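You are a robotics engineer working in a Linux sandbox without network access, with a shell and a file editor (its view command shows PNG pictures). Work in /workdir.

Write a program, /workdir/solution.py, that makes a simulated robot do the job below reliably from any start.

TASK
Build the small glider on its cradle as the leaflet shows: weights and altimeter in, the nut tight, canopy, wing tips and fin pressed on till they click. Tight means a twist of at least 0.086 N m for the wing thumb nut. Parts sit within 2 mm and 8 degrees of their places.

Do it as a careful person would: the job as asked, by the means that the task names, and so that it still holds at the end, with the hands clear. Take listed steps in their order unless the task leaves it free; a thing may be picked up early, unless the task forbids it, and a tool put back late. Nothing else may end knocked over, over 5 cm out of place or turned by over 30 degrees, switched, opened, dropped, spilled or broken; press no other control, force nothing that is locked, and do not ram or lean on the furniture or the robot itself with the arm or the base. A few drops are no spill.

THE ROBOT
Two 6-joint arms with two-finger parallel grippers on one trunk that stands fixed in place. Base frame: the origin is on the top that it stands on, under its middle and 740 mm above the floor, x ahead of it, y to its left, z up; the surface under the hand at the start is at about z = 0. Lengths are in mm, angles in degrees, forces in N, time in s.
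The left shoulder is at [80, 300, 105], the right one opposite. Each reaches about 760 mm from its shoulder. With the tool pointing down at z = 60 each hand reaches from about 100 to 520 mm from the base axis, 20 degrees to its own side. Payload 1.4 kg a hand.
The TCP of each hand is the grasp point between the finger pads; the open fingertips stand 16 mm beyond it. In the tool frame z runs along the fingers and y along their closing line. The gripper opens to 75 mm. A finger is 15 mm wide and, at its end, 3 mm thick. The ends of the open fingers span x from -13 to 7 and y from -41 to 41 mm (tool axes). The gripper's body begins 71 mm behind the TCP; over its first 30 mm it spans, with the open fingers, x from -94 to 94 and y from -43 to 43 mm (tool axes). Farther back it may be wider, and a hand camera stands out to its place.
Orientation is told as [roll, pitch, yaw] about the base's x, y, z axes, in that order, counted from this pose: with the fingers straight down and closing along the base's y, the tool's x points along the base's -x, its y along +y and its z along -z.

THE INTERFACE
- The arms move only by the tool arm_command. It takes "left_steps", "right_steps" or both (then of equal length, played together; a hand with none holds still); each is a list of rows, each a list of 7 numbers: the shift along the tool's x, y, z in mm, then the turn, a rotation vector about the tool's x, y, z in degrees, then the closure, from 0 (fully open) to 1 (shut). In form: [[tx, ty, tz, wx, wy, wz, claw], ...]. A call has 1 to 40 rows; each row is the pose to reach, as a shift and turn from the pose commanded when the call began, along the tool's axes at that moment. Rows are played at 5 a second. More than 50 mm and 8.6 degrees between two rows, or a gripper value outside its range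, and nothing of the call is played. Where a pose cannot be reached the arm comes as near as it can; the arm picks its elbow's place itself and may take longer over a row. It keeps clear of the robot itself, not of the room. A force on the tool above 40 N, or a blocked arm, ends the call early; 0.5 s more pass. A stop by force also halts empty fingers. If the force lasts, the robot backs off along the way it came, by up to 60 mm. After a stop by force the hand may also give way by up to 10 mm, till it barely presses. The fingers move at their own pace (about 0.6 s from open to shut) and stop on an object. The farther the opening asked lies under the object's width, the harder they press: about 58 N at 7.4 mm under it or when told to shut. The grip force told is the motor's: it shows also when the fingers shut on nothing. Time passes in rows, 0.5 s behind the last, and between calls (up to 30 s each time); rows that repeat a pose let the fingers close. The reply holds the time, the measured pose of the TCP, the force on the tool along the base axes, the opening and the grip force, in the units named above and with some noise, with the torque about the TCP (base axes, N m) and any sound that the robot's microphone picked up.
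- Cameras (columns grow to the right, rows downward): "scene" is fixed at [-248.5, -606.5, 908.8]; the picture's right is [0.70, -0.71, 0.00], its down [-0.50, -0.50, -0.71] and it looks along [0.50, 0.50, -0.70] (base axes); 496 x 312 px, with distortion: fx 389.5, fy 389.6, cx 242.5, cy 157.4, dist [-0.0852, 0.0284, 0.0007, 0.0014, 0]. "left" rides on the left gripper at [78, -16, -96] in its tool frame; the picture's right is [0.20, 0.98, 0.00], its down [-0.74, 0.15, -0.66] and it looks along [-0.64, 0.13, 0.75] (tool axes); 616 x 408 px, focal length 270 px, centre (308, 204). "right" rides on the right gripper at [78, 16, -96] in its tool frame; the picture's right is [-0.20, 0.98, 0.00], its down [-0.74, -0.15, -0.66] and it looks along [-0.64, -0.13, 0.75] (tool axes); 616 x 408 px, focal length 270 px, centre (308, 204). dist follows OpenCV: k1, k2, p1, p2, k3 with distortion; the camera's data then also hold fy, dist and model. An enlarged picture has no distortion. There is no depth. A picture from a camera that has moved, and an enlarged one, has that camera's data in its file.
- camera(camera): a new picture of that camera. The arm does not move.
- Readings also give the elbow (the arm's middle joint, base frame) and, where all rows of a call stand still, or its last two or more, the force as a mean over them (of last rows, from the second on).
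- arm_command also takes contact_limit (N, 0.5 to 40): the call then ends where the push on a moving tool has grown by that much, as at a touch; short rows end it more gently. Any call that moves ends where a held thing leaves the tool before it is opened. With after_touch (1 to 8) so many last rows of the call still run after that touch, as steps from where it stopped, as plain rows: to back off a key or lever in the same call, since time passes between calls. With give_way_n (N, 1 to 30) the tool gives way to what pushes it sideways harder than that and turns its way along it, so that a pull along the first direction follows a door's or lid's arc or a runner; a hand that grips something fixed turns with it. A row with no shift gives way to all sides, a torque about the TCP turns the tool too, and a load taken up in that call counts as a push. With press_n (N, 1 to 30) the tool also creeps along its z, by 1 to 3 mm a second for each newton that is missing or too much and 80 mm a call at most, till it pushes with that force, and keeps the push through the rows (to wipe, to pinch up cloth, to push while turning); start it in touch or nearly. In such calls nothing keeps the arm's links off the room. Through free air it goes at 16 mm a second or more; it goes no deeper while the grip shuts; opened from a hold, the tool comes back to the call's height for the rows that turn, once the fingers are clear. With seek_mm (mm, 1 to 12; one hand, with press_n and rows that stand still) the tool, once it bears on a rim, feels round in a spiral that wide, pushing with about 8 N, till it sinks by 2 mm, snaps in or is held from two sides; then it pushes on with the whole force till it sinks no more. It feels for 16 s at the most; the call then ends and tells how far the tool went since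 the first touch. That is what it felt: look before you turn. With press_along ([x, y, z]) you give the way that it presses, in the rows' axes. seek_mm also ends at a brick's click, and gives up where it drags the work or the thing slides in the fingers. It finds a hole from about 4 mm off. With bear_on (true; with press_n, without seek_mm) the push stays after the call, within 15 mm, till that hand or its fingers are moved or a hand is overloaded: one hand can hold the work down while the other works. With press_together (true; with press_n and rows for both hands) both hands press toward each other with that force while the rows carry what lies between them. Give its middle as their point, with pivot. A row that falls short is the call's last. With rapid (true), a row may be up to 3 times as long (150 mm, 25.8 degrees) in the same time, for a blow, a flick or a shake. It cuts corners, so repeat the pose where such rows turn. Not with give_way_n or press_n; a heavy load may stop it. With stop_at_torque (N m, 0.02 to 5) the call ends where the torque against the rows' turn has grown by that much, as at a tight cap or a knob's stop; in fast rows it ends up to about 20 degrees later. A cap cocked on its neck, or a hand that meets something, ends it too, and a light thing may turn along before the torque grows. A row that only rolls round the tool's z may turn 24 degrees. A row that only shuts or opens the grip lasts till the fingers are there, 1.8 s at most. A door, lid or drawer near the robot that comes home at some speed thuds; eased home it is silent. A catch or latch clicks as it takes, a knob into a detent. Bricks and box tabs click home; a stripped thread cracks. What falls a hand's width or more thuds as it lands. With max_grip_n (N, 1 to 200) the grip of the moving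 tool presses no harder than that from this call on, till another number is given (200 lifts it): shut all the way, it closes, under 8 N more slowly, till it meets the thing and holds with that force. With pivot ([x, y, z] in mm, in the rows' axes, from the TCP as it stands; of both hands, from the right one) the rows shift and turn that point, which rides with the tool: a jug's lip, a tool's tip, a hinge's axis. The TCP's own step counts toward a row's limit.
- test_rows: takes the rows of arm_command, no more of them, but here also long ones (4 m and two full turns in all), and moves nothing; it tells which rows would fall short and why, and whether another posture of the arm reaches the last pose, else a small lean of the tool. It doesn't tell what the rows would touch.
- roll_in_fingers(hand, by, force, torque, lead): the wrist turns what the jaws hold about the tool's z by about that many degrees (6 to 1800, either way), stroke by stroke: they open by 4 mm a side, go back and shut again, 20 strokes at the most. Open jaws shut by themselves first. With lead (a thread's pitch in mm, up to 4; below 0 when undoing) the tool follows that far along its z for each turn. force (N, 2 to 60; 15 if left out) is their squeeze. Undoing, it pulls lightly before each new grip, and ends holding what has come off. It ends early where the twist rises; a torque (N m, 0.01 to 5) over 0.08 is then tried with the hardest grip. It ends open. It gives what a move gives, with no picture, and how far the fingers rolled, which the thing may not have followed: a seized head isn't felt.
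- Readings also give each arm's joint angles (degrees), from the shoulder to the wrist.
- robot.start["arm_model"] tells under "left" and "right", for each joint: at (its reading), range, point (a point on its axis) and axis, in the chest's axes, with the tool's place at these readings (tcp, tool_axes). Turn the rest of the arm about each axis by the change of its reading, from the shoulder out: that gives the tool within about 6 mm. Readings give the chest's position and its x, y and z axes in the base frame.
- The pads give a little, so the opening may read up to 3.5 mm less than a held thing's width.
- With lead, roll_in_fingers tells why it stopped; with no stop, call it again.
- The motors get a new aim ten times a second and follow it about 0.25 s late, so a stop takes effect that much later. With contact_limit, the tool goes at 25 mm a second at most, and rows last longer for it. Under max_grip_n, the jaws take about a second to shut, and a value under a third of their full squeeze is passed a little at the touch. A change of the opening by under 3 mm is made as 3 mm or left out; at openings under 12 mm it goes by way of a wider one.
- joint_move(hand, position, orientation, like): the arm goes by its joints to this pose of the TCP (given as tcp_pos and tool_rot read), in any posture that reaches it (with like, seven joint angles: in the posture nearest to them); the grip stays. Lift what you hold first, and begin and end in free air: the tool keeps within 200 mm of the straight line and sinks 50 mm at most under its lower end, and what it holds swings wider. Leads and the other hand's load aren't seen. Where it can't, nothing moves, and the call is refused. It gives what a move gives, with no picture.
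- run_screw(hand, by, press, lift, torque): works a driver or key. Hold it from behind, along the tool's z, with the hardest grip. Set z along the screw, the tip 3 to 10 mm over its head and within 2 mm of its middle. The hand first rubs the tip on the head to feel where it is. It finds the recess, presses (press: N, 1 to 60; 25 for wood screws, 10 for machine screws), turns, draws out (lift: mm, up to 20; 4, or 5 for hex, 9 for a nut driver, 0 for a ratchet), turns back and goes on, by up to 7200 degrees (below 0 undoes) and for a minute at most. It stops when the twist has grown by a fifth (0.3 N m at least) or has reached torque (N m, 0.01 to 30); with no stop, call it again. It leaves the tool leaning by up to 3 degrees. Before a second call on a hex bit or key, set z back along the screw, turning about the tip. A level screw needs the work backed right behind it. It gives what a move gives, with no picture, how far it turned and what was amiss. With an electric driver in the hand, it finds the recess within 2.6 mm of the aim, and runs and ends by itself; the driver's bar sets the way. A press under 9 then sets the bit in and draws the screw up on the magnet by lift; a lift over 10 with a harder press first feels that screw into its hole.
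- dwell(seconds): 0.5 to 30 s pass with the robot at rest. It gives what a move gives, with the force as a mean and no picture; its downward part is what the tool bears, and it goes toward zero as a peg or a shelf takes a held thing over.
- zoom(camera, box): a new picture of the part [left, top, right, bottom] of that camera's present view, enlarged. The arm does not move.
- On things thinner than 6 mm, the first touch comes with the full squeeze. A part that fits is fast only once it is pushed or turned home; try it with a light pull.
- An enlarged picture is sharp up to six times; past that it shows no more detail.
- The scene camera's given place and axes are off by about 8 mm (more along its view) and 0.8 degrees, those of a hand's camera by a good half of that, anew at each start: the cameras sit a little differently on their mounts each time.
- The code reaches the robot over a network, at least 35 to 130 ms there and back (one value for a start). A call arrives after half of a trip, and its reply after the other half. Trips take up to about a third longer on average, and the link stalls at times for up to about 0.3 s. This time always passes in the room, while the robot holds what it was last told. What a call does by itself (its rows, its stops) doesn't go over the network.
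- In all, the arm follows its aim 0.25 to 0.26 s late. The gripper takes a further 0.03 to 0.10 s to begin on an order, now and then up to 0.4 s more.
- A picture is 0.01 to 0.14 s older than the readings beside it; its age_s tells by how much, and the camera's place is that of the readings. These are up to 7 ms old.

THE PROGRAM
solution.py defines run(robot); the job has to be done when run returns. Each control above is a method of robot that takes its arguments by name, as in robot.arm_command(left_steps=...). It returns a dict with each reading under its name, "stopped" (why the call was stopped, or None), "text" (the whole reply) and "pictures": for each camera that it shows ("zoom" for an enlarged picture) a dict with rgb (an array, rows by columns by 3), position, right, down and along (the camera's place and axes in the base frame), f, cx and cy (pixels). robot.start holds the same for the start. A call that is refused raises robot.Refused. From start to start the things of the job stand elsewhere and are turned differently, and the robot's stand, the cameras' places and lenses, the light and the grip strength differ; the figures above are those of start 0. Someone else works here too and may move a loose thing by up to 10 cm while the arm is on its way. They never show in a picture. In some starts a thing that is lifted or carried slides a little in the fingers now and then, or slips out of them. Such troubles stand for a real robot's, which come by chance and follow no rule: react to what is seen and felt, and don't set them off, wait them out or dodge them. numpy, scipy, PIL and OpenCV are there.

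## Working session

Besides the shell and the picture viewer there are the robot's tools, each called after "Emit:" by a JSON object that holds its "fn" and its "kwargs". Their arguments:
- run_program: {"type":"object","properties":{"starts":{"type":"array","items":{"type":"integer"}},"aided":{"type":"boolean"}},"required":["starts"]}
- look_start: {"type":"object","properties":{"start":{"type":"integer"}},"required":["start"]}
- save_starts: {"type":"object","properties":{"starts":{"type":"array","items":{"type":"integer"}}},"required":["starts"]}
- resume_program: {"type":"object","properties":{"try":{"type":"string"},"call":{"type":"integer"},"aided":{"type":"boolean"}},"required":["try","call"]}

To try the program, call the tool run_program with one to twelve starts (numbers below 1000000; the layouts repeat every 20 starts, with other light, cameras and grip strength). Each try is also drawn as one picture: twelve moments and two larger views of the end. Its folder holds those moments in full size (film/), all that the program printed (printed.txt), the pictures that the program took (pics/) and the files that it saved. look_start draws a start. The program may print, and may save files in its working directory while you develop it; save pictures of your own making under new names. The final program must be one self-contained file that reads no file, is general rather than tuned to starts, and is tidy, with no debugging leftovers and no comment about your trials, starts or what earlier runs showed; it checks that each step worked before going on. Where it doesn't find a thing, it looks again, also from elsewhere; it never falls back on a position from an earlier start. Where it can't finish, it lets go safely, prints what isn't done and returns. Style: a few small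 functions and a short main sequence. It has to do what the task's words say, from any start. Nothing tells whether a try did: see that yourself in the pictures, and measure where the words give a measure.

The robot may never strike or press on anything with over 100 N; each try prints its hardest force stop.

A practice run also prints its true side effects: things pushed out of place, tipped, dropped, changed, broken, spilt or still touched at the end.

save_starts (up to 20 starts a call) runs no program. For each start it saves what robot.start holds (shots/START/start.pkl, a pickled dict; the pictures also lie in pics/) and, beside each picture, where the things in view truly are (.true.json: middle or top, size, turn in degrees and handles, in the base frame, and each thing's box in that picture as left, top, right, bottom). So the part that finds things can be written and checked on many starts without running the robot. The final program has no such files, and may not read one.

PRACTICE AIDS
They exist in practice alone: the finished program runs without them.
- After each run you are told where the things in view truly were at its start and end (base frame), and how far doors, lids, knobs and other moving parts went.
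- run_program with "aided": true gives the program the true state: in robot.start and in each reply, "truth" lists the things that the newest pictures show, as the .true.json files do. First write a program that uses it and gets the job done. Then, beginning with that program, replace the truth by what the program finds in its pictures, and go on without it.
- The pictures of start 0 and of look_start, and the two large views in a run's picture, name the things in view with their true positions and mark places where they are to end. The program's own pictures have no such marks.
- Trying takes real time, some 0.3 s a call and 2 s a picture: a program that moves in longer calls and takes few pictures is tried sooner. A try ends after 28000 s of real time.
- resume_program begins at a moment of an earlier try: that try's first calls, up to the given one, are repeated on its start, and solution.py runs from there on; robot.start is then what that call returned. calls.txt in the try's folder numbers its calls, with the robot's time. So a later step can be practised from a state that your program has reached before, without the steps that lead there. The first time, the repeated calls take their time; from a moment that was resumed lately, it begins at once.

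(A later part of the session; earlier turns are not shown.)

```bash
cd /workdir; cat src/c_pic.py src/d_arm.py
```

```text
# ---------------------------------------------------------------------------------------------------------- pictures

class Picture:
    def __init__(self, data, grey=None):
        self.f, self.centre = data["f"], np.array([data["cx"], data["cy"]]) - 0.5
        self.read = frame(data["position"], data["right"], data["down"], data["along"])
        self.rgb, self.size = data["rgb"], np.array(data["rgb"].shape[1::-1])
        smooth = cv2.GaussianBlur(self.rgb.astype(np.float32), (0, 0), 0.7)
        self.log = np.log(smooth + 30)
        self.grey = self.white_balance(smooth) if grey is None else grey
        hue, saturation, value = cv2.split(cv2.cvtColor(smooth / self.grey, cv2.COLOR_RGB2HSV))
        masks = [np.ones_like(hue)] * 3 + [np.clip((0.75 - value) / 0.2, 0, 1)]
        for middle, width, least in HUES.values():
            off = abs((hue - middle + 180) % 360 - 180)
            masks.append(np.clip((width - off) / 6 + 0.5, 0, 1) * np.clip((saturation - least) / 0.15 + 0.5, 0, 1) * (value > 0.15))
        self.masks = np.array(masks)

    @staticmethod
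    def white_balance(smooth):
        pixels = smooth[::4, ::4].reshape(-1, 3)
        top = pixels.max(1)
        dull = (pixels.min(1) > 0.6 * top) & (top >= np.percentile(top, 40))
        return np.median(pixels[dull] if dull.any() else pixels, axis=0) + 1

    def project(self, points):
        return points[..., :2] / np.maximum(points[..., 2:], 1.0) * self.f + self.centre

    def ray(self, uv):
        return unit(np.r_[(uv - self.centre) / self.f, 1])

    def inside(self, uv, border=4):
        return ((uv > border) & (uv < self.size - 1 - border)).all(-1)

    def lookup(self, maps, colour, uv):
        u, v = np.moveaxis(np.clip(np.rint(uv), 0, self.size - 1).astype(int), -1, 0)
        return maps[colour, v, u]

    def silhouette(self, solids, T):
        """The pixels that solids cover at a pose in the camera's frame."""
        canvas = np.zeros(self.size[::-1], np.uint8)
        for solid in solids:
            corners = apply(T, solid.corners)
            if corners[:, 2].min() > 8:
                hull = cv2.convexHull(np.clip(self.project(corners) * 8, -1e5, 1e5).round().astype(np.int32))
                cv2.fillConvexPoly(canvas, hull, 1, shift=3)
        return canvas

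    def edges_near(self, uv, normal, colour, reach):
        """Offsets and strengths of the picture's edges along each normal."""
        steps = np.arange(-reach - 2, reach + 3.0)
        line = uv[:, None] + steps[:, None] * normal[:, None]
        across = normal[:, None, ::-1] * [1, -1]
        profile = sum(cv2.remap(self.log, (line + k * across).astype(np.float32), None, cv2.INTER_LINEAR,
                                borderMode=cv2.BORDER_REPLICATE) for k in (-1.5, 0, 1.5)) / 3
        slope = norm(profile[:, 2:] - profile[:, :-2], axis=2)
        before, here, after = slope[:, :-2], slope[:, 1:-1], slope[:, 2:]
        offset = steps[2:-2] + np.clip((after - before) / np.maximum(2 * (2 * here - before - after), 1e-6), -0.5, 0.5)
        strength = np.maximum(here - 0.035, 0)
        strength = strength / (strength + 0.1) * ((here > before) & (here >= after))
        own = self.lookup(self.masks, colour[:, None], line[:, 2:-2] - 2.5 * normal[:, None])
        return offset, strength * (0.2 + 0.8 * own)


def visible_edges(picture, camera, shape, T, blockers, spacing=6):
    """Samples of a shape's visible edges. 'pull' tells how a shift of each moves it across its edge in the picture."""
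    s = shape.outline((inv(T) @ camera)[:3, 3], spacing / picture.f)
    local, view = s["point"], inv(camera) @ T
    s["point"], s["seen"] = apply(T, local), apply(view, local)
    s["uv"] = picture.project(s["seen"])
    keep = np.flatnonzero((s["seen"][:, 2] > 30) & (s["seen"][:, 2] < 650) & picture.inside(s["uv"]))
    for other, U, margin in [(shape, T, -0.15), *blockers]:
        if len(keep):
            V = inv(U)
            keep = keep[~other.hides((V @ camera)[:3, 3], apply(V, s["point"][keep]), margin)]
    s = {key: values[keep] for key, values in s.items()}
    along, out = (picture.project(s["seen"] + 0.2 * s[key] @ view[:3, :3].T) - s["uv"] for key in ("along", "out"))
    normal = unit(along[:, ::-1] * [1, -1])
    s["normal"] = normal * np.where((normal * out).sum(1) < 0, -1, 1)[:, None]
    s["scale"] = picture.f / s["seen"][:, 2]
    deeper = -(s["normal"] * s["seen"][:, :2]).sum(1) / s["seen"][:, 2]
    s["pull"] = np.c_[s["normal"], deeper] * s["scale"][:, None] @ camera[:3, :3].T
    return s


def sensitivity(samples, T):
    """How a step of the pose T moves the samples across their edges."""
    return np.c_[samples["pull"], np.radians(np.cross(samples["point"] - T[:3, 3], samples["pull"]))]


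def match(offset, strength, expected, sigma):
    """A soft choice among the edges on each normal: their mean offset, and how sure that match is."""
    weight = strength * np.exp(-0.5 * ((offset - expected[:, None]) / sigma[:, None]) ** 2)
    total = weight.sum(1)
    return (weight * offset).sum(1) / (total + 1e-12), total / (total + 0.15)


def hunt(picture, camera, covariance, points, colours):
    """The camera pose, drawn from a wide prior, that puts the points on the borders of their colours."""
    borders = np.zeros_like(picture.masks)
    for colour in np.unique(colours):
        mask = cv2.medianBlur((picture.masks[colour] > 0.5).astype(np.uint8), 3)
        borders[colour] = sum(cv2.distanceTransform(m, cv2.DIST_L2, 3) for m in (mask, 1 - mask))
    random, mean, prior = np.random.default_rng(0), STILL, inv(covariance)
    chosen = random.permutation(len(points))[:250]
    points, colours = points[chosen], colours[chosen]
    for count, cap in zip((6000, 2000, 1500, *[800] * 7), (40, 30, 25, 20, 15, 12, 9, 7, 5, 4)):
        steps = random.multivariate_normal(mean, covariance, count)
        uv = picture.project(apply(inv(nudged(camera, steps)), points))
        cost = np.minimum(picture.lookup(borders, colours, uv) / cap, 1)
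        shaded = (picture.lookup(picture.masks, COLOURS.index("dark"), uv) > 0.5) & (colours != COLOURS.index("dark"))
        cost = np.where(picture.inside(uv), np.where(shaded, np.minimum(cost, 0.7), cost), 0.7).mean(1)
        best = steps[np.argsort(cost + 0.002 * (steps @ prior * steps).sum(1))[:50]]
        mean, covariance = best[:25].mean(0), 1.3 * np.cov(best.T) + 0.03 * covariance
    return nudged(camera, mean)


def fit(pictures, camera, covariance, things, blockers, levels, start=None, held=None, places=None):
    """Fits the camera's pose and the things' poses to the edges in pictures taken from one place.

    The held thing and the blockers ride with the camera. Returns the camera's pose and its covariance, and the
    poses of the things.
    """
    count = 6 + 6 * len(things)
    prior = np.diag(1 / np.maximum(np.concatenate([np.ones(6)] + [t.slack for t in things]), 0.01) ** 2)
    prior[:6, :6] = inv(covariance)
    x = np.zeros(count)
    x[:6] = 0 if start is None else step_between(camera, start)
    for k, (thing, T) in enumerate(zip(things, places or ()), 1):
        x[6 * k:6 * k + 6] = step_between(thing.pose, camera @ inv(start) @ T if thing is held else T)

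    def poses():
        eye = nudged(camera, x[:6])
        ride = eye @ inv(camera)
        return eye, ride, [(ride if t is held else np.eye(4)) @ nudged(t.pose, d) for t, d in zip(things, x[6:].reshape(-1, 6))]

    for level in levels:
        eye, ride, places = poses()
        batches = []
        for picture, (k, thing) in itertools.product(pictures, enumerate(things)):
            others = [(t.shape, T, 0.0) for t, T in zip(things, places) if t is not thing]
            s = visible_edges(picture, eye, thing.shape, places[k], others + [(b, ride @ U, m) for b, U, m in blockers])
            if len(s["uv"]):
                J = np.zeros((len(s["uv"]), count))
                J[:, :6], J[:, 6 + 6 * k:12 + 6 * k] = -sensitivity(s, eye) * (thing is not held), sensitivity(s, places[k])
                sigma = np.clip(level * s["scale"], 0.8, 12)
                edges = picture.edges_near(s["uv"], s["normal"], s["colour"], int(2.5 * sigma.max()) + 1)
                batches.append((J, *edges, sigma, sigma ** 2 + (0.3 * s["scale"]) ** 2))
        change, hessian = np.zeros(count), prior
        for _ in range(5):
            hessian, gradient = prior.copy(), -prior @ x
            for J, offset, strength, sigma, variance in batches:
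                residual, sure = match(offset, strength, J @ change, sigma)
                hessian += J.T @ (J * (sure / variance)[:, None])
                gradient += J.T @ (residual * sure / variance)
            change = np.linalg.solve(hessian, gradient)
        x += change
    eye, _, places = poses()
    return eye, inv(hessian)[:6, :6], places


def agreement(pictures, camera, shape, T, blockers):
    """The share of a shape's outline that the pictures show where it should be, and the number of samples."""
    found = []
    for picture in pictures:
        s = visible_edges(picture, camera, shape, T, blockers, spacing=3)
        if len(s["uv"]):
            sigma = np.maximum(0.4 * s["scale"], 1.0)
            offset, strength = picture.edges_near(s["uv"], s["normal"], s["colour"], int(2 * sigma.max()) + 1)
            near = (strength * (abs(offset) < 1.5 * sigma[:, None])).max(1)
            found += list(np.minimum(near / 0.35, 1)[s["rim"]])
    return np.mean(found or [0.0]), len(found)


# ---------------------------------------------------------------------------------------------------------- the arms

SHOULDER, UPPER_ARM, FOREARM, FOREARM_BEND, WRIST = 20.0, 264.0, 252.25, 13.76, 74.0
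TOOL = pose(turn=180 * Y) @ pose((44, 0, 166.3))
LOWEST, HIGHEST = np.array([-145, -88, 22, -88, 2, -118]), np.array([145, 118, 175, 88, 178, 118])
STIFFNESS = np.radians([80, 80, 80, 10, 10, 10]) * 1000  # N mm per degree
FRICTION = np.array([0.25, 0.7, 0.55, 0.3, 0.5, 0.4])  # by how much each joint trails its aim
SHAKE = np.array([0.6, 0, 1, -1, 1, 0.8])  # frees the joints from their friction while the tool nearly keeps its place
OPEN = 75.0


def forward(q):
    """The tool's pose for joint angles, from the arm's base axis at the height of its shoulder."""
    slopes = np.radians(np.cumsum(q[..., 1:4], -1) - [0, FOREARM_BEND, 0])
    links = np.array([UPPER_ARM, FOREARM, WRIST])
    wrist = np.multiply.outer(SHOULDER + np.sin(slopes) @ links, X) + np.multiply.outer(np.cos(slopes) @ links, Z)
    pitch = np.multiply.outer(q[..., 1:4].sum(-1) - 180, Y)
    return turned(Z, q[..., 0]) @ pose(wrist, pitch) @ turned(X, 90 - q[..., 4]) @ turned(Z, -q[..., 5]) @ TOOL


def inverse(T):
    """The joint angles for a pose of the tool; not numbers where the arm is too short."""
    W = T @ inv(TOOL)
    bearing = np.degrees(np.arctan2(W[..., 1, 3], W[..., 0, 3]))
    W = turned(Z, -bearing) @ W
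    pitch = np.arctan2(W[..., 0, 2], W[..., 2, 2])
    roll, yaw = np.arcsin(np.clip(-W[..., 1, 2], -1, 1)), np.arctan2(W[..., 1, 0], W[..., 1, 1])
    r, z = W[..., 0, 3] - SHOULDER + WRIST * np.sin(pitch), W[..., 2, 3] + WRIST * np.cos(pitch)
    cosine = (r * r + z * z - UPPER_ARM ** 2 - FOREARM ** 2) / (2 * UPPER_ARM * FOREARM)
    bend = np.arccos(np.where(abs(cosine) < 1, cosine, np.nan))
    shoulder = np.degrees(np.arctan2(r, z) - np.arctan2(FOREARM * np.sin(bend), UPPER_ARM + FOREARM * np.cos(bend)))
    elbow = np.degrees(bend) + FOREARM_BEND
    return np.stack([bearing, shoulder, elbow, 180 + np.degrees(pitch) - shoulder - elbow,
                     90 - np.degrees(roll), -np.degrees(yaw)], -1)


def joint_room(q):
    """How far the joints are from their nearest stop."""
    return np.nan_to_num(np.minimum(q - LOWEST, HIGHEST - q).min(-1), nan=-99)


def as_pose(step):
    return pose(step[..., :3], step[..., 3:])


class Calibration:
    """A Kalman filter on what lies between an arm's readings and the truth on the board."""
    OFFSETS, SAG, STAND, FLANGE, LOCAL = slice(0, 6), slice(6, 10), slice(10, 16), slice(16, 22), slice(22, 28)
    LOCAL_SPREAD = spread(0.8, 0.3)

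    def __init__(self, stand, stand_spread):
        self.x = np.zeros(28)
        self.x[self.STAND] = stand
        self.P = np.diag(np.r_[[2.5] * 6, [2] * 4, stand_spread, spread(1.5, 0.5), self.LOCAL_SPREAD] ** 2)
        self.last = np.zeros(6)

    @classmethod
    def bending(cls, q, x):
        slopes = np.sin(np.radians(np.cumsum(q[..., 1:4], -1) - [0, FOREARM_BEND, 0]))
        loads = np.stack([0.6 * slopes[..., 0] + 0.4 * slopes[..., 1], slopes[..., 1] - 1 + 0.3 * slopes[..., 2],
                          slopes[..., 2], np.cos(np.radians(q[..., 4]))], -1)
        return x[..., cls.OFFSETS] + (x[..., cls.SAG] * loads) @ np.eye(6)[1:5]

    def tool(self, q, x=None):
        x = self.x if x is None else x
        return as_pose(x[..., self.STAND]) @ forward(q + self.bending(q, x)) @ as_pose(x[..., self.FLANGE] + x[..., self.LOCAL])

    def joints(self, T):
        q = inverse(inv(as_pose(self.x[self.STAND])) @ T @ inv(as_pose(self.x[self.FLANGE] + self.x[self.LOCAL])))
        return q - self.bending(q - self.bending(q, self.x), self.x)

    def jacobian(self, q, mount):
        return step_between(self.tool(q) @ mount, self.tool(q, self.x + 0.01 * np.eye(28)) @ mount).T / 0.01

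    def predict(self, q, mount):
        """The camera's pose and its covariance. The local error is forgotten as the arm moves on."""
        keep = np.ones(28)
        keep[self.LOCAL] = kept = 0.95 * np.exp(-norm(q - self.last) / 25)
        self.x, self.P, self.last = self.x * keep, self.P * np.outer(keep, keep), q
        self.P[self.LOCAL, self.LOCAL] += np.diag((1 - kept ** 2) * self.LOCAL_SPREAD ** 2)
        H = self.jacobian(q, mount)
        return self.tool(q) @ mount, H @ self.P @ H.T

    def correct(self, q, mount, camera, covariance):
        start = self.x
        for _ in range(3):
            H = self.jacobian(q, mount)
            S = H @ self.P @ H.T
            gain = self.P @ H.T @ inv(S)
            self.x = start + gain @ (step_between(self.tool(q) @ mount, camera) + H @ (self.x - start))
        self.P = self.P - gain @ (S - covariance) @ gain.T


class Arm:
    def __init__(self, robot, side):
        self.robot, self.side, self.sign = robot, side, 1 if side == "left" else -1
        model = robot.start["arm_model"][side]
        self.base = pose(np.r_[model["point"][0][:2], model["point"][1][2]] + robot.start["chest position"])
        self.calibration = self.grey = None
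        self.held = self.grip = self.width = None
        self.lead = np.zeros(6)  # by how much the aim has to lead the joints, against their load
        self.opening = OPEN
        self.heard = ""
        self.note(robot.start)
        self.aim = self.q
        self.mount = inv(self.base @ self.read) @ Picture(robot.start["pictures"][side]).read

    def note(self, reply):
        self.reply = reply
        self.heard += reply.get("heard") or ""
        turn = Rotation.from_euler("xyz", reply[self.side + "_tool_rot"], degrees=True).as_rotvec(degrees=True)
        self.read = inv(self.base) @ pose(reply[self.side + "_tcp_pos"], turn) @ turned(Y, 180)
        self.q = inverse(self.read)
        self.gap, self.force = reply[self.side + "_finger_gap"], np.array(reply[self.side + "_force"])

    @property
    def tool(self):
        return self.calibration.tool(self.q)

    def joints(self, T):
        return self.calibration.joints(T)

    def room(self, T):
        """How far the joints stay from their stops at a pose of the tool; nothing on the other arm's ground."""
        across = self.sign * (self.calibration.x[Calibration.STAND][1] - T[..., 1, 3])
        return np.where(across < 470, joint_room(self.joints(T)), -99)

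    def jump(self, q):
        """Goes by the joints, which also makes the commanded pose known."""
        T = self.base @ forward(q) @ turned(Y, 180)
        angles = Rotation.from_matrix(T[:3, :3]).as_euler("xyz", degrees=True)
        self.note(self.robot.joint_move(hand=self.side, position=T[:3, 3].tolist(), orientation=angles.tolist()))
        self.aim = q

    def play(self, path, opening=None, **options):
        """Commands the joint angles of the path, a row for each."""
        self.opening = self.opening if opening is None else opening
        path = np.array(path)
        if joint_room(path).min() < -1:
            raise Setback("the arm cannot reach there")
        starts = np.vstack([self.aim, path[:-1]])
        steps = step_between(forward(starts), forward(path))
        counts = np.maximum(norm(steps[:, :3], axis=1) / 47, norm(steps[:, 3:], axis=1) / 8.2).astype(int) + 1
        path = np.vstack([np.linspace(a, b, count + 1)[1:] for a, b, count in zip(starts, path, counts)])
        for first in range(0, len(path), 20):
            rows = step_between(np.eye(4), inv(forward(self.aim)) @ forward(path[first:first + 20]))
            rows = np.c_[rows, np.full(len(rows), 1 - self.opening / OPEN)]
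            self.note(self.robot.arm_command(**{self.side + "_steps": rows.tolist()}, **options))
            self.aim = path[first + len(rows) - 1]
            if self.reply["stopped"]:
                self.aim = self.q
                raise Setback(self.reply["stopped"])

    def route(self, *points, pace=1.0):
        """Rows from the present aim through the given joint angles, eased in and out."""
        points = np.array([self.aim, *points])
        fine = np.vstack([np.linspace(a, b, 12) for a, b in zip(points, points[1:])])
        steps = step_between(forward(fine[:-1]), forward(fine[1:]))
        way = np.r_[0, np.cumsum(np.maximum(norm(steps[:, :3], axis=1) / 40, norm(steps[:, 3:], axis=1) / 7.5) + 1e-6)] / pace
        speeds = np.minimum(np.minimum(ramp := np.arange(1, int(way[-1]) + 4), ramp[::-1]) / 2.5, 1)
        marks = np.cumsum(speeds) / speeds.sum() * way[-1]
        return np.transpose([np.interp(marks, way, angles) for angles in fine.T])

    def fingers(self, tool, margin):
        parts = [(shape, tool @ pose(side * self.gap / 2 * Y), margin) for side, shape in FINGERS.items()]
        return parts + [(HAND_BODY, tool, margin)]
```

```bash
cd /workdir; cat src/e_see.py src/f_plan.py
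```

```text
# ------------------------------------------------------------------------------------------------------------ seeing

@dataclass
class View:
    arm: Arm
    pictures: list
    camera: np.ndarray
    hand: list  # the parts of the hand, which hide things


def grown(mask, pixels):
    return cv2.dilate(mask, np.ones((2 * pixels + 1,) * 2, np.uint8))


def alike(a, b):
    return a in (b, "printed") or (a in HUES and b in HUES and abs(HUES[a][0] - HUES[b][0]) < HUES[a][1] + HUES[b][1] + 2)


def overlap(evidence, silhouette):
    """How well a silhouette covers the pixels of the thing's colour, 1 at best."""
    area = silhouette.sum() + 1.0
    inside, around = evidence[silhouette > 0], evidence[grown(silhouette, int(area ** 0.5 / 5) + 1) > silhouette]
    return (inside.sum() - (around > 0).sum()) / max((inside != 0).sum(), 0.5 * area)


class Bench:
    """What is known of the things on the table, and how the hand cameras keep it up to date."""

    def __init__(self, robot):
        self.robot = robot
        self.arms = [Arm(robot, "left"), Arm(robot, "right")]
        self.fixtures, self.parts = make_kit()

    def known(self, *but):
        return [thing for thing in self.fixtures + self.parts if thing.pose is not None and thing not in but]

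    def blockers(self, view, thing):
        return view.hand + [(other.shape, other.pose, 0.0) for other in self.known(thing)]

    def photo(self, arm):
        picture = Picture(self.robot.camera(camera=arm.side)["pictures"][arm.side], arm.grey)
        arm.grey = picture.grey
        return picture

    def zoom(self, arm, wide, camera, point, width):
        """An enlarged picture of so many mm round the point."""
        seen = inv(camera)[:3] @ np.r_[point, 1]
        half = wide.size / 2 * np.clip(width * wide.f / max(seen[2], 1) / wide.size[1], 1 / 6, 0.9)
        middle = np.clip(wide.project(seen), half, wide.size - half)
        box = np.r_[middle - half, middle + half].astype(int).tolist()
        return Picture(self.robot.zoom(camera=arm.side, box=box)["pictures"]["zoom"], wide.grey)

    def look(self, arm, *details):
        """Takes a picture, and one more of each detail (point, width); corrects the arm's and the things' poses."""
        pictures = [self.photo(arm)]
        camera, covariance = arm.calibration.predict(arm.q, arm.mount)
        hand = arm.fingers(arm.tool, 2.5)
        things = [thing for thing in self.known() if all(thing is not a.held for a in self.arms if a is not arm)]
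        if arm.held:
            arm.held.pose = arm.tool @ arm.grip
        doubt = np.sqrt(np.diag(covariance) @ spread(1, 3 ** 2) / 3)
        eye = hunt(pictures[0], camera, covariance, *self.landmarks(camera, arm)) if doubt > 5 else camera
        levels = [level for level in (5, 3) if level < 2 * doubt] + [1.6, 0.8]
        eye, posterior, places = fit(pictures, camera, covariance, things, hand, levels, eye, arm.held)
        pictures += [self.zoom(arm, pictures[0], eye, *detail) for detail in details]
        if details:
            eye, posterior, places = fit(pictures, camera, covariance, things, hand, (1.0, 0.5, 0.25), eye, arm.held, places)
        view = View(arm, pictures, eye, arm.fingers(eye @ inv(arm.mount), 2.5))
        shares = [agreement(pictures, eye, thing.shape, T, view.hand + [(t.shape, U, 0.0) for t, U in zip(things, places) if t is not thing])
                  for thing, T in zip(things, places)]
        view.shares = dict(zip(things, shares))
        share, count = np.array([s for thing, s in view.shares.items() if thing is not arm.held]).T
        view.trust = share @ count / (count.sum() + 10)
        if view.trust > 0.55:
            arm.calibration.correct(arm.q, arm.mount, eye, posterior)
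        for thing, T, (share, count) in zip(things, places, shares):
            if share > 0.55 and count > 15 and thing is arm.held:
                arm.grip = arm.mount @ inv(eye) @ T
                thing.pose = arm.tool @ arm.grip
            elif share > 0.55 and count > 15 and view.trust > 0.55:
                thing.pose = T
        return view

    def landmarks(self, camera, arm):
        """Points on the outlines of the brightly coloured things, and their colours."""
        points, colours = [], []
        for thing in self.known(arm.held):
            eye = (inv(thing.pose) @ camera)[:3, 3]
            s = thing.shape.outline(eye, 0.015)
            keep = s["rim"] & (s["colour"] >= COLOURS.index("red")) & (s["colour"] != COLOURS.index("tan"))
            keep &= ~thing.shape.hides(eye, s["point"] + 1.5 * s["out"] + 60 * unit(s["point"] - eye), 0)
            points.append(apply(thing.pose, s["point"][keep]))
            colours.append(s["colour"][keep])
        return np.vstack(points), np.concatenate(colours)

    def calibrate_mount(self, arm):
        """Finds where the camera truly sits on the hand from the outlines of the fingers."""
        covariance = np.diag(spread(3.5, 0.35) ** 2)
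        for opening in (20, 45, OPEN):
            arm.play([arm.aim] * 4, opening)
            picture = self.photo(arm)
            fingers = [Thing("finger", shape, T, STILL) for shape, T, _ in arm.fingers(pose(), 0)]
            edges = [visible_edges(picture, arm.mount, t.shape, t.pose, []) for t in fingers]
            points = np.vstack([s["point"][s["rim"]] for s in edges])
            start = hunt(picture, arm.mount, covariance, points, np.full(len(points), COLOURS.index("dark")))
            arm.mount, covariance, _ = fit([picture], arm.mount, covariance, fingers, [], (1.0, 0.5, 0.3), start)
            covariance += np.diag(spread(0.4, 0.03) ** 2)

    def evidence(self, view, picture, thing):
        """For each pixel: 1 where it has the thing's colour, 0 where other things may hide it, -1 elsewhere."""
        hidden, confusing = np.zeros((2, *picture.size[::-1]), np.uint8)
        for shape, T, _ in self.blockers(view, thing):
            hidden |= picture.silhouette(shape.solids, inv(view.camera) @ T)
            confusing |= picture.silhouette([s for s in shape.solids if alike(s.colour, thing.colour)], inv(view.camera) @ T)
        blur = int(picture.f / 250) + 1
        own = (picture.masks[COLOURS.index(thing.colour)] > 0.5) & (grown(confusing, blur + 1) == 0)
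        own = cv2.morphologyEx(own.astype(np.uint8), cv2.MORPH_CLOSE, np.ones((blur + 1, blur + 1)))
        cv2.drawContours(own, cv2.findContours(own, cv2.RETR_EXTERNAL, cv2.CHAIN_APPROX_SIMPLE)[0], -1, 1, -1)
        return np.where(own, 1, np.where(grown(hidden, blur + 1), 0, -1)).astype(np.float32)

    def blobs(self, view, picture, evidence, thing):
        """The places of the patches that could be the thing, the likeliest first."""
        found = []
        size = np.sort(thing.shape.high - thing.shape.low)
        _, _, stats, middles = cv2.connectedComponentsWithStats((evidence > 0).astype(np.uint8))
        for area, uv in zip(stats[1:, cv2.CC_STAT_AREA], middles[1:]):
            place = self.on_floor(view, picture, uv, size[0] / 2)
            depth = (place - view.camera[:3, 3]) @ view.camera[:3, 2]
            share = area * (depth / picture.f) ** 2 / (size[1] * size[2])
            if area > 15 and 40 < depth < 550 and 0.15 < share < 2.5 and -450 < place[0] < 330 and -500 < place[1] < 600:
                found.append((abs(np.log(share)), place))
        return [place for _, place in sorted(found, key=lambda entry: entry[0])]

    @staticmethod
    def on_floor(view, picture, uv, height):
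        eye, ray = view.camera[:3, 3], view.camera[:3, :3] @ picture.ray(uv)
        place = eye + ray * (BOARD_TOP + height - eye[2]) / min(ray[2], -0.01)
        return eye + ray * (floor_height(place) + height - eye[2]) / min(ray[2], -0.01)

    def guesses(self, view, picture, evidence, thing, place):
        """The ways of lying near the place whose silhouettes fit best."""
        small = cv2.resize(evidence, None, fx=0.25, fy=0.25, interpolation=cv2.INTER_AREA)
        scored = []
        for rest in thing.rests:
            for yaw in thing.yaws(rest, 12):
                T = thing.lying(rest, place, yaw)
                middle = apply(T, thing.shape.middle[None])[0]
                stencil = picture.silhouette(thing.shape.solids, inv(view.camera) @ T).astype(np.float32)
                stencil = cv2.resize(stencil, None, fx=0.25, fy=0.25, interpolation=cv2.INTER_AREA)
                reach = int(stencil.sum() ** 0.5 / 2) + 2
                scores = cv2.matchTemplate(np.pad(small, reach), stencil, cv2.TM_CCORR)
                _, best, _, where = cv2.minMaxLoc(scores)
                uv = picture.project(inv(view.camera)[:3] @ np.r_[middle, 1]) + 4 * (np.array(where) - reach)
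                moved = self.on_floor(view, picture, uv, middle[2] - floor_height(middle))
                scored.append((best, id(rest), yaw // 90, thing.lying(rest, moved, yaw)))
        kinds = {(rest, quarter): T for _, rest, quarter, T in sorted(scored, key=lambda entry: entry[0])}
        return list(kinds.values())

    def find(self, view, thing):
        """Searches a fresh view for the thing, lying anywhere. Tells how sure the find is, from 0 to 1."""
        wide = view.pictures[0]
        blockers = self.blockers(view, thing)

        def cover(T, view, picture, evidence):
            return overlap(evidence, picture.silhouette(thing.shape.solids, inv(view.camera) @ T))

        for place in self.blobs(view, wide, self.evidence(view, wide, thing), thing)[:3]:
            picture = self.zoom(view.arm, wide, view.camera, place, 1.3 * norm(thing.shape.high - thing.shape.low) + 15)
            sighting = view, picture, self.evidence(view, picture, thing)
            scored = []
            for T in sorted(self.guesses(*sighting, thing, place), key=lambda T: -cover(T, *sighting))[:4]:
                guess = Thing("guess", thing.shape, T, LYING * [3, 3, 1, 1, 1, 3])
                T = fit([picture], view.camera, 1e-6 * np.eye(6), [guess], blockers, (2, 1, 0.5))[2][0]
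                share, count = agreement([picture], view.camera, thing.shape, T, blockers)
                shown = count / max(agreement([picture], view.camera, thing.shape, T, [])[1], 1)
                now = (cover(T, *sighting) + share) / 2
                before = max(cover(T, *thing.sighting), 0) if thing.sighting else 0
                scored.append((now + before / 2, now, shown, T))
            _, quality, shown, T = max(scored, key=lambda entry: entry[0])
            note("find", thing.name, [np.round(s[:3], 2).tolist() for s in scored], step_between(pose(), T).round(1), picture=(view, picture, thing, T))
            if quality > 0.45:
                thing.pose, thing.slack, thing.sighting = T, LYING, sighting
                return min(quality, shown)
        return 0.0


# ---------------------------------------------------------------------------------------------------------- planning

FINGER_SKIN = {side: np.vstack([solid.skin(spacing) for solid, spacing in zip(shape.solids, (5, 11, 16))])
               for side, shape in FINGERS.items()}
BODY_SKIN = np.vstack([solid.skin(spacing) for solid, spacing in zip(HAND_BODY.solids, (22, 36))])
CAMERA_SKIN = box((-15, 15), (-15, 15), (-28, 2), "dark").skin(14)
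SPARE = 4.0  # between each open finger and the thing


def hand_points(arm, gap):
    """Points on the hand, and how far each should keep from things."""
    points = np.vstack([skin + side * gap / 2 * Y for side, skin in FINGER_SKIN.items()] + [BODY_SKIN, apply(arm.mount, CAMERA_SKIN)])
    return points, np.minimum(0.3 + 0.08 * (16 - points[:, 2]), 8)


def clearance(things, tools, points, margins, reach=12):
    """For each pose of the tool, how far its points stay beyond their margins from the floor and the things."""
    world = apply(tools, points)
    room = (world[..., 2] - floor_height(world) - margins).min(-1)
    low, high = world.min(-2) - reach - 8, world.max(-2) + reach + 8
    for thing in things:
        corners = apply(thing.pose, thing.shape.corners)
        near = np.flatnonzero((room > -5) & (low < corners.max(0)).all(-1) & (high > corners.min(0)).all(-1))
        distance = thing.shape.distance(apply(inv(thing.pose) @ tools[near], points), reach + 8)
        room[near] = np.minimum(room[near], (distance - margins).min(-1))
    return np.minimum(room, reach)


def grasp_options(bench, arm, thing, T, rise, grasps=None):
    """For each grasp, the cost of having it on the thing at the pose T, and the best such pose of the tool."""
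    grasps = grasps or thing.grasps
    tools = T @ thing.twins @ np.array([grasp.tool for grasp in grasps])[:, None]
    room = np.minimum(arm.room(tools), arm.room(raised(tools, rise)))
    cost = np.where((room > 3) & (tools[..., 2, 2] < -0.5), np.maximum(12 - room, 0) / 5 + 2 * (1 + tools[..., 2, 2]), np.inf)
    widths = np.array([round(grasp.width / 3) * 3 for grasp in grasps])
    for width in np.unique(widths):
        chosen = np.isfinite(cost) & (widths == width)[:, None]
        points, margins = hand_points(arm, width + 2 * SPARE)
        free = clearance(bench.known(thing), tools[chosen], points, margins, 4)
        cost[chosen] += np.where(free > -2.5, (4 - free) / 4 - 3 * np.minimum(free, 0), np.inf)
    return cost.min(1), tools[np.arange(len(grasps)), cost.argmin(1)]


def relay_places(bench, thing):
    """Poses on free patches of the board, in reach of both arms, where the thing can be put down and taken anew."""
    spots = np.array(list(itertools.product(range(-170, 100, 15), range(-240, 250, 15), [0])))
    far = np.max([norm(spots - arm.calibration.x[Calibration.STAND][:3], axis=1) for arm in bench.arms], 0)
    overhead = np.min([t.shape.distance(apply(inv(t.pose), spots + 70 * Z), 70) for t in bench.known(thing)], 0)
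    merit = overhead - 0.25 * np.maximum(far - 400, 0) - 0.02 * far
    spots, merit = spots[np.argsort(-merit)[:90]], -np.sort(-merit)[:90]
    places = []
    for rest in thing.rests:
        for yaw in thing.yaws(rest, 20):
            tries = pose(spots) @ thing.lying(rest, np.zeros(3), yaw)
            skin = apply(tries, thing.shape.skin(16))
            free = np.min([t.shape.distance(apply(inv(t.pose), skin), 35).min(1) for t in bench.known(thing)], 0)
            places.append(tries[np.argmax(np.where(free > 8, merit + 2 * free, -999))])
    return places


def plan_carry(bench, thing, places=()):
    """The arm, the grasp and the tool's pose to take the thing with, and where to put it down (None: on its seat)."""
    def options(T, rise):
        costs, tools = zip(*[grasp_options(bench, arm, thing, T, rise) for arm in bench.arms])
        return np.concatenate(costs), np.concatenate(tools)

    own = np.array([grasp.cost for grasp in thing.grasps] * 2)
    first, tools = options(thing.pose, 30)
    rise = thing.entry - thing.drop + 18
    seating = np.min([options(raised(thing.tilted(tilt), thing.drop), rise)[0] + tilt / 4 for tilt in thing.tilts], 0)
    direct = not places and (first + own + seating).min() < 6
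    places = [None, *(() if direct else places or relay_places(bench, thing))], places
    places, must_rest = places
    costs = np.array([seating] + [options(T, 30)[0] for T in places[1:]])
    to_go = np.r_[0, np.full(len(places) - 1, np.inf)]
    for _ in range(3):
        onward = (to_go[:, None] + costs).min(0) + own
        to_go = np.minimum(to_go, (costs + onward).min(1) + 4)
    total = to_go[:, None] + costs + own + first
    total[0] += np.inf if must_rest else 0
    place, k = np.unravel_index(total.argmin(), total.shape)
    if np.isinf(total[place, k]):
        raise Setback("no way to grasp it")
    note("plan", thing.name, total.min().round(1), first[k].round(1), own[k].round(1), costs[place, k].round(1), seating.min().round(1))
    return bench.arms[k // len(thing.grasps)], thing.grasps[k % len(thing.grasps)], tools[k], places[place]


def lifted(arm, q, height):
    """Joint angles that hold the tool so much higher: straight up where the arm reaches, else by the shoulder."""
    up = inverse(raised(forward(q), height))
    return up if joint_room(up) > 2 else q - np.eye(6)[1] * np.degrees(height / norm(forward(q)[:2, 3]))


def travel(bench, arm, goal, opening=None):
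    """Goes to the joint angles by the lowest arch that keeps the hand and its load clear."""
    points, margins = hand_points(arm, max(arm.gap, opening or 0))
    if arm.held:
        load = apply(arm.grip, arm.held.shape.skin(9))
        points, margins = np.r_[points, load], np.r_[margins, 0.03 * norm(load, axis=1)]
    arches = []
    for up, down in sorted(itertools.product((0, 25, 50, 80, 120, 170), repeat=2), key=sum):
        way = [arm.aim, lifted(arm, arm.aim, up), lifted(arm, goal, down), goal]
        path = arm.route(*way[1:], pace=0.3)
        tools = arm.calibration.tool(path)
        from_ends = np.minimum(*[norm(step_between(tools, end) * spread(1, 2), axis=1) for end in tools[[0, -1]]])
        room = clearance(bench.known(arm.held), tools, points, margins, 16) - np.minimum(from_ends / 3, 16)
        arches.append((room.min() if joint_room(path).min() > -1 else -99, way))
        if arches[-1][0] > -1:
            break
    room, way = max(arches, key=lambda arch: round(arch[0]))
    note("travel", arm.side, len(arches), round(room, 1))
    arm.play([*arm.route(*way[1:], pace=0.7 if arm.held else 1.0), goal, goal, goal], opening)


def viewpoint(bench, arm, point, distance, bearing=None, but=None):
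    """Joint angles from which the camera sees the point beside the fingers, if it can be along the bearing."""
    yaws, leans = np.reshape(np.meshgrid(np.arange(0, 360, 15), np.arange(-45, 31, 15)), (2, -1))
    tools = turned(Z, yaws) @ turned(Y, leans + 180)
    rays = tools[:, :3, :3] @ unit(np.array([-0.3, 0.08 * arm.sign, 0.95]))
    eyes = point - distance * rays
    tools[:, :3, 3] = eyes - tools[:, :3, :3] @ arm.mount[:3, 3]
    q = arm.joints(tools)
    usable = (arm.room(tools) > 5) & (clearance(bench.known(arm.held), tools, *hand_points(arm, OPEN), 25) > 20)
    cost = np.where(usable, abs(q[:, 5]) / 90 + 3 * abs(rays[:, 2] + 0.8), np.inf)
    if bearing is not None:
        cost += 4 * (1 - rays[:, :2] @ bearing[:2])
    for thing in bench.known(but):
        cost += 5 * thing.shape.hides(inv(thing.pose)[:3] @ np.r_[point, 1], apply(inv(thing.pose), eyes), 4)
    return cost.min(), q[cost.argmin()]
```

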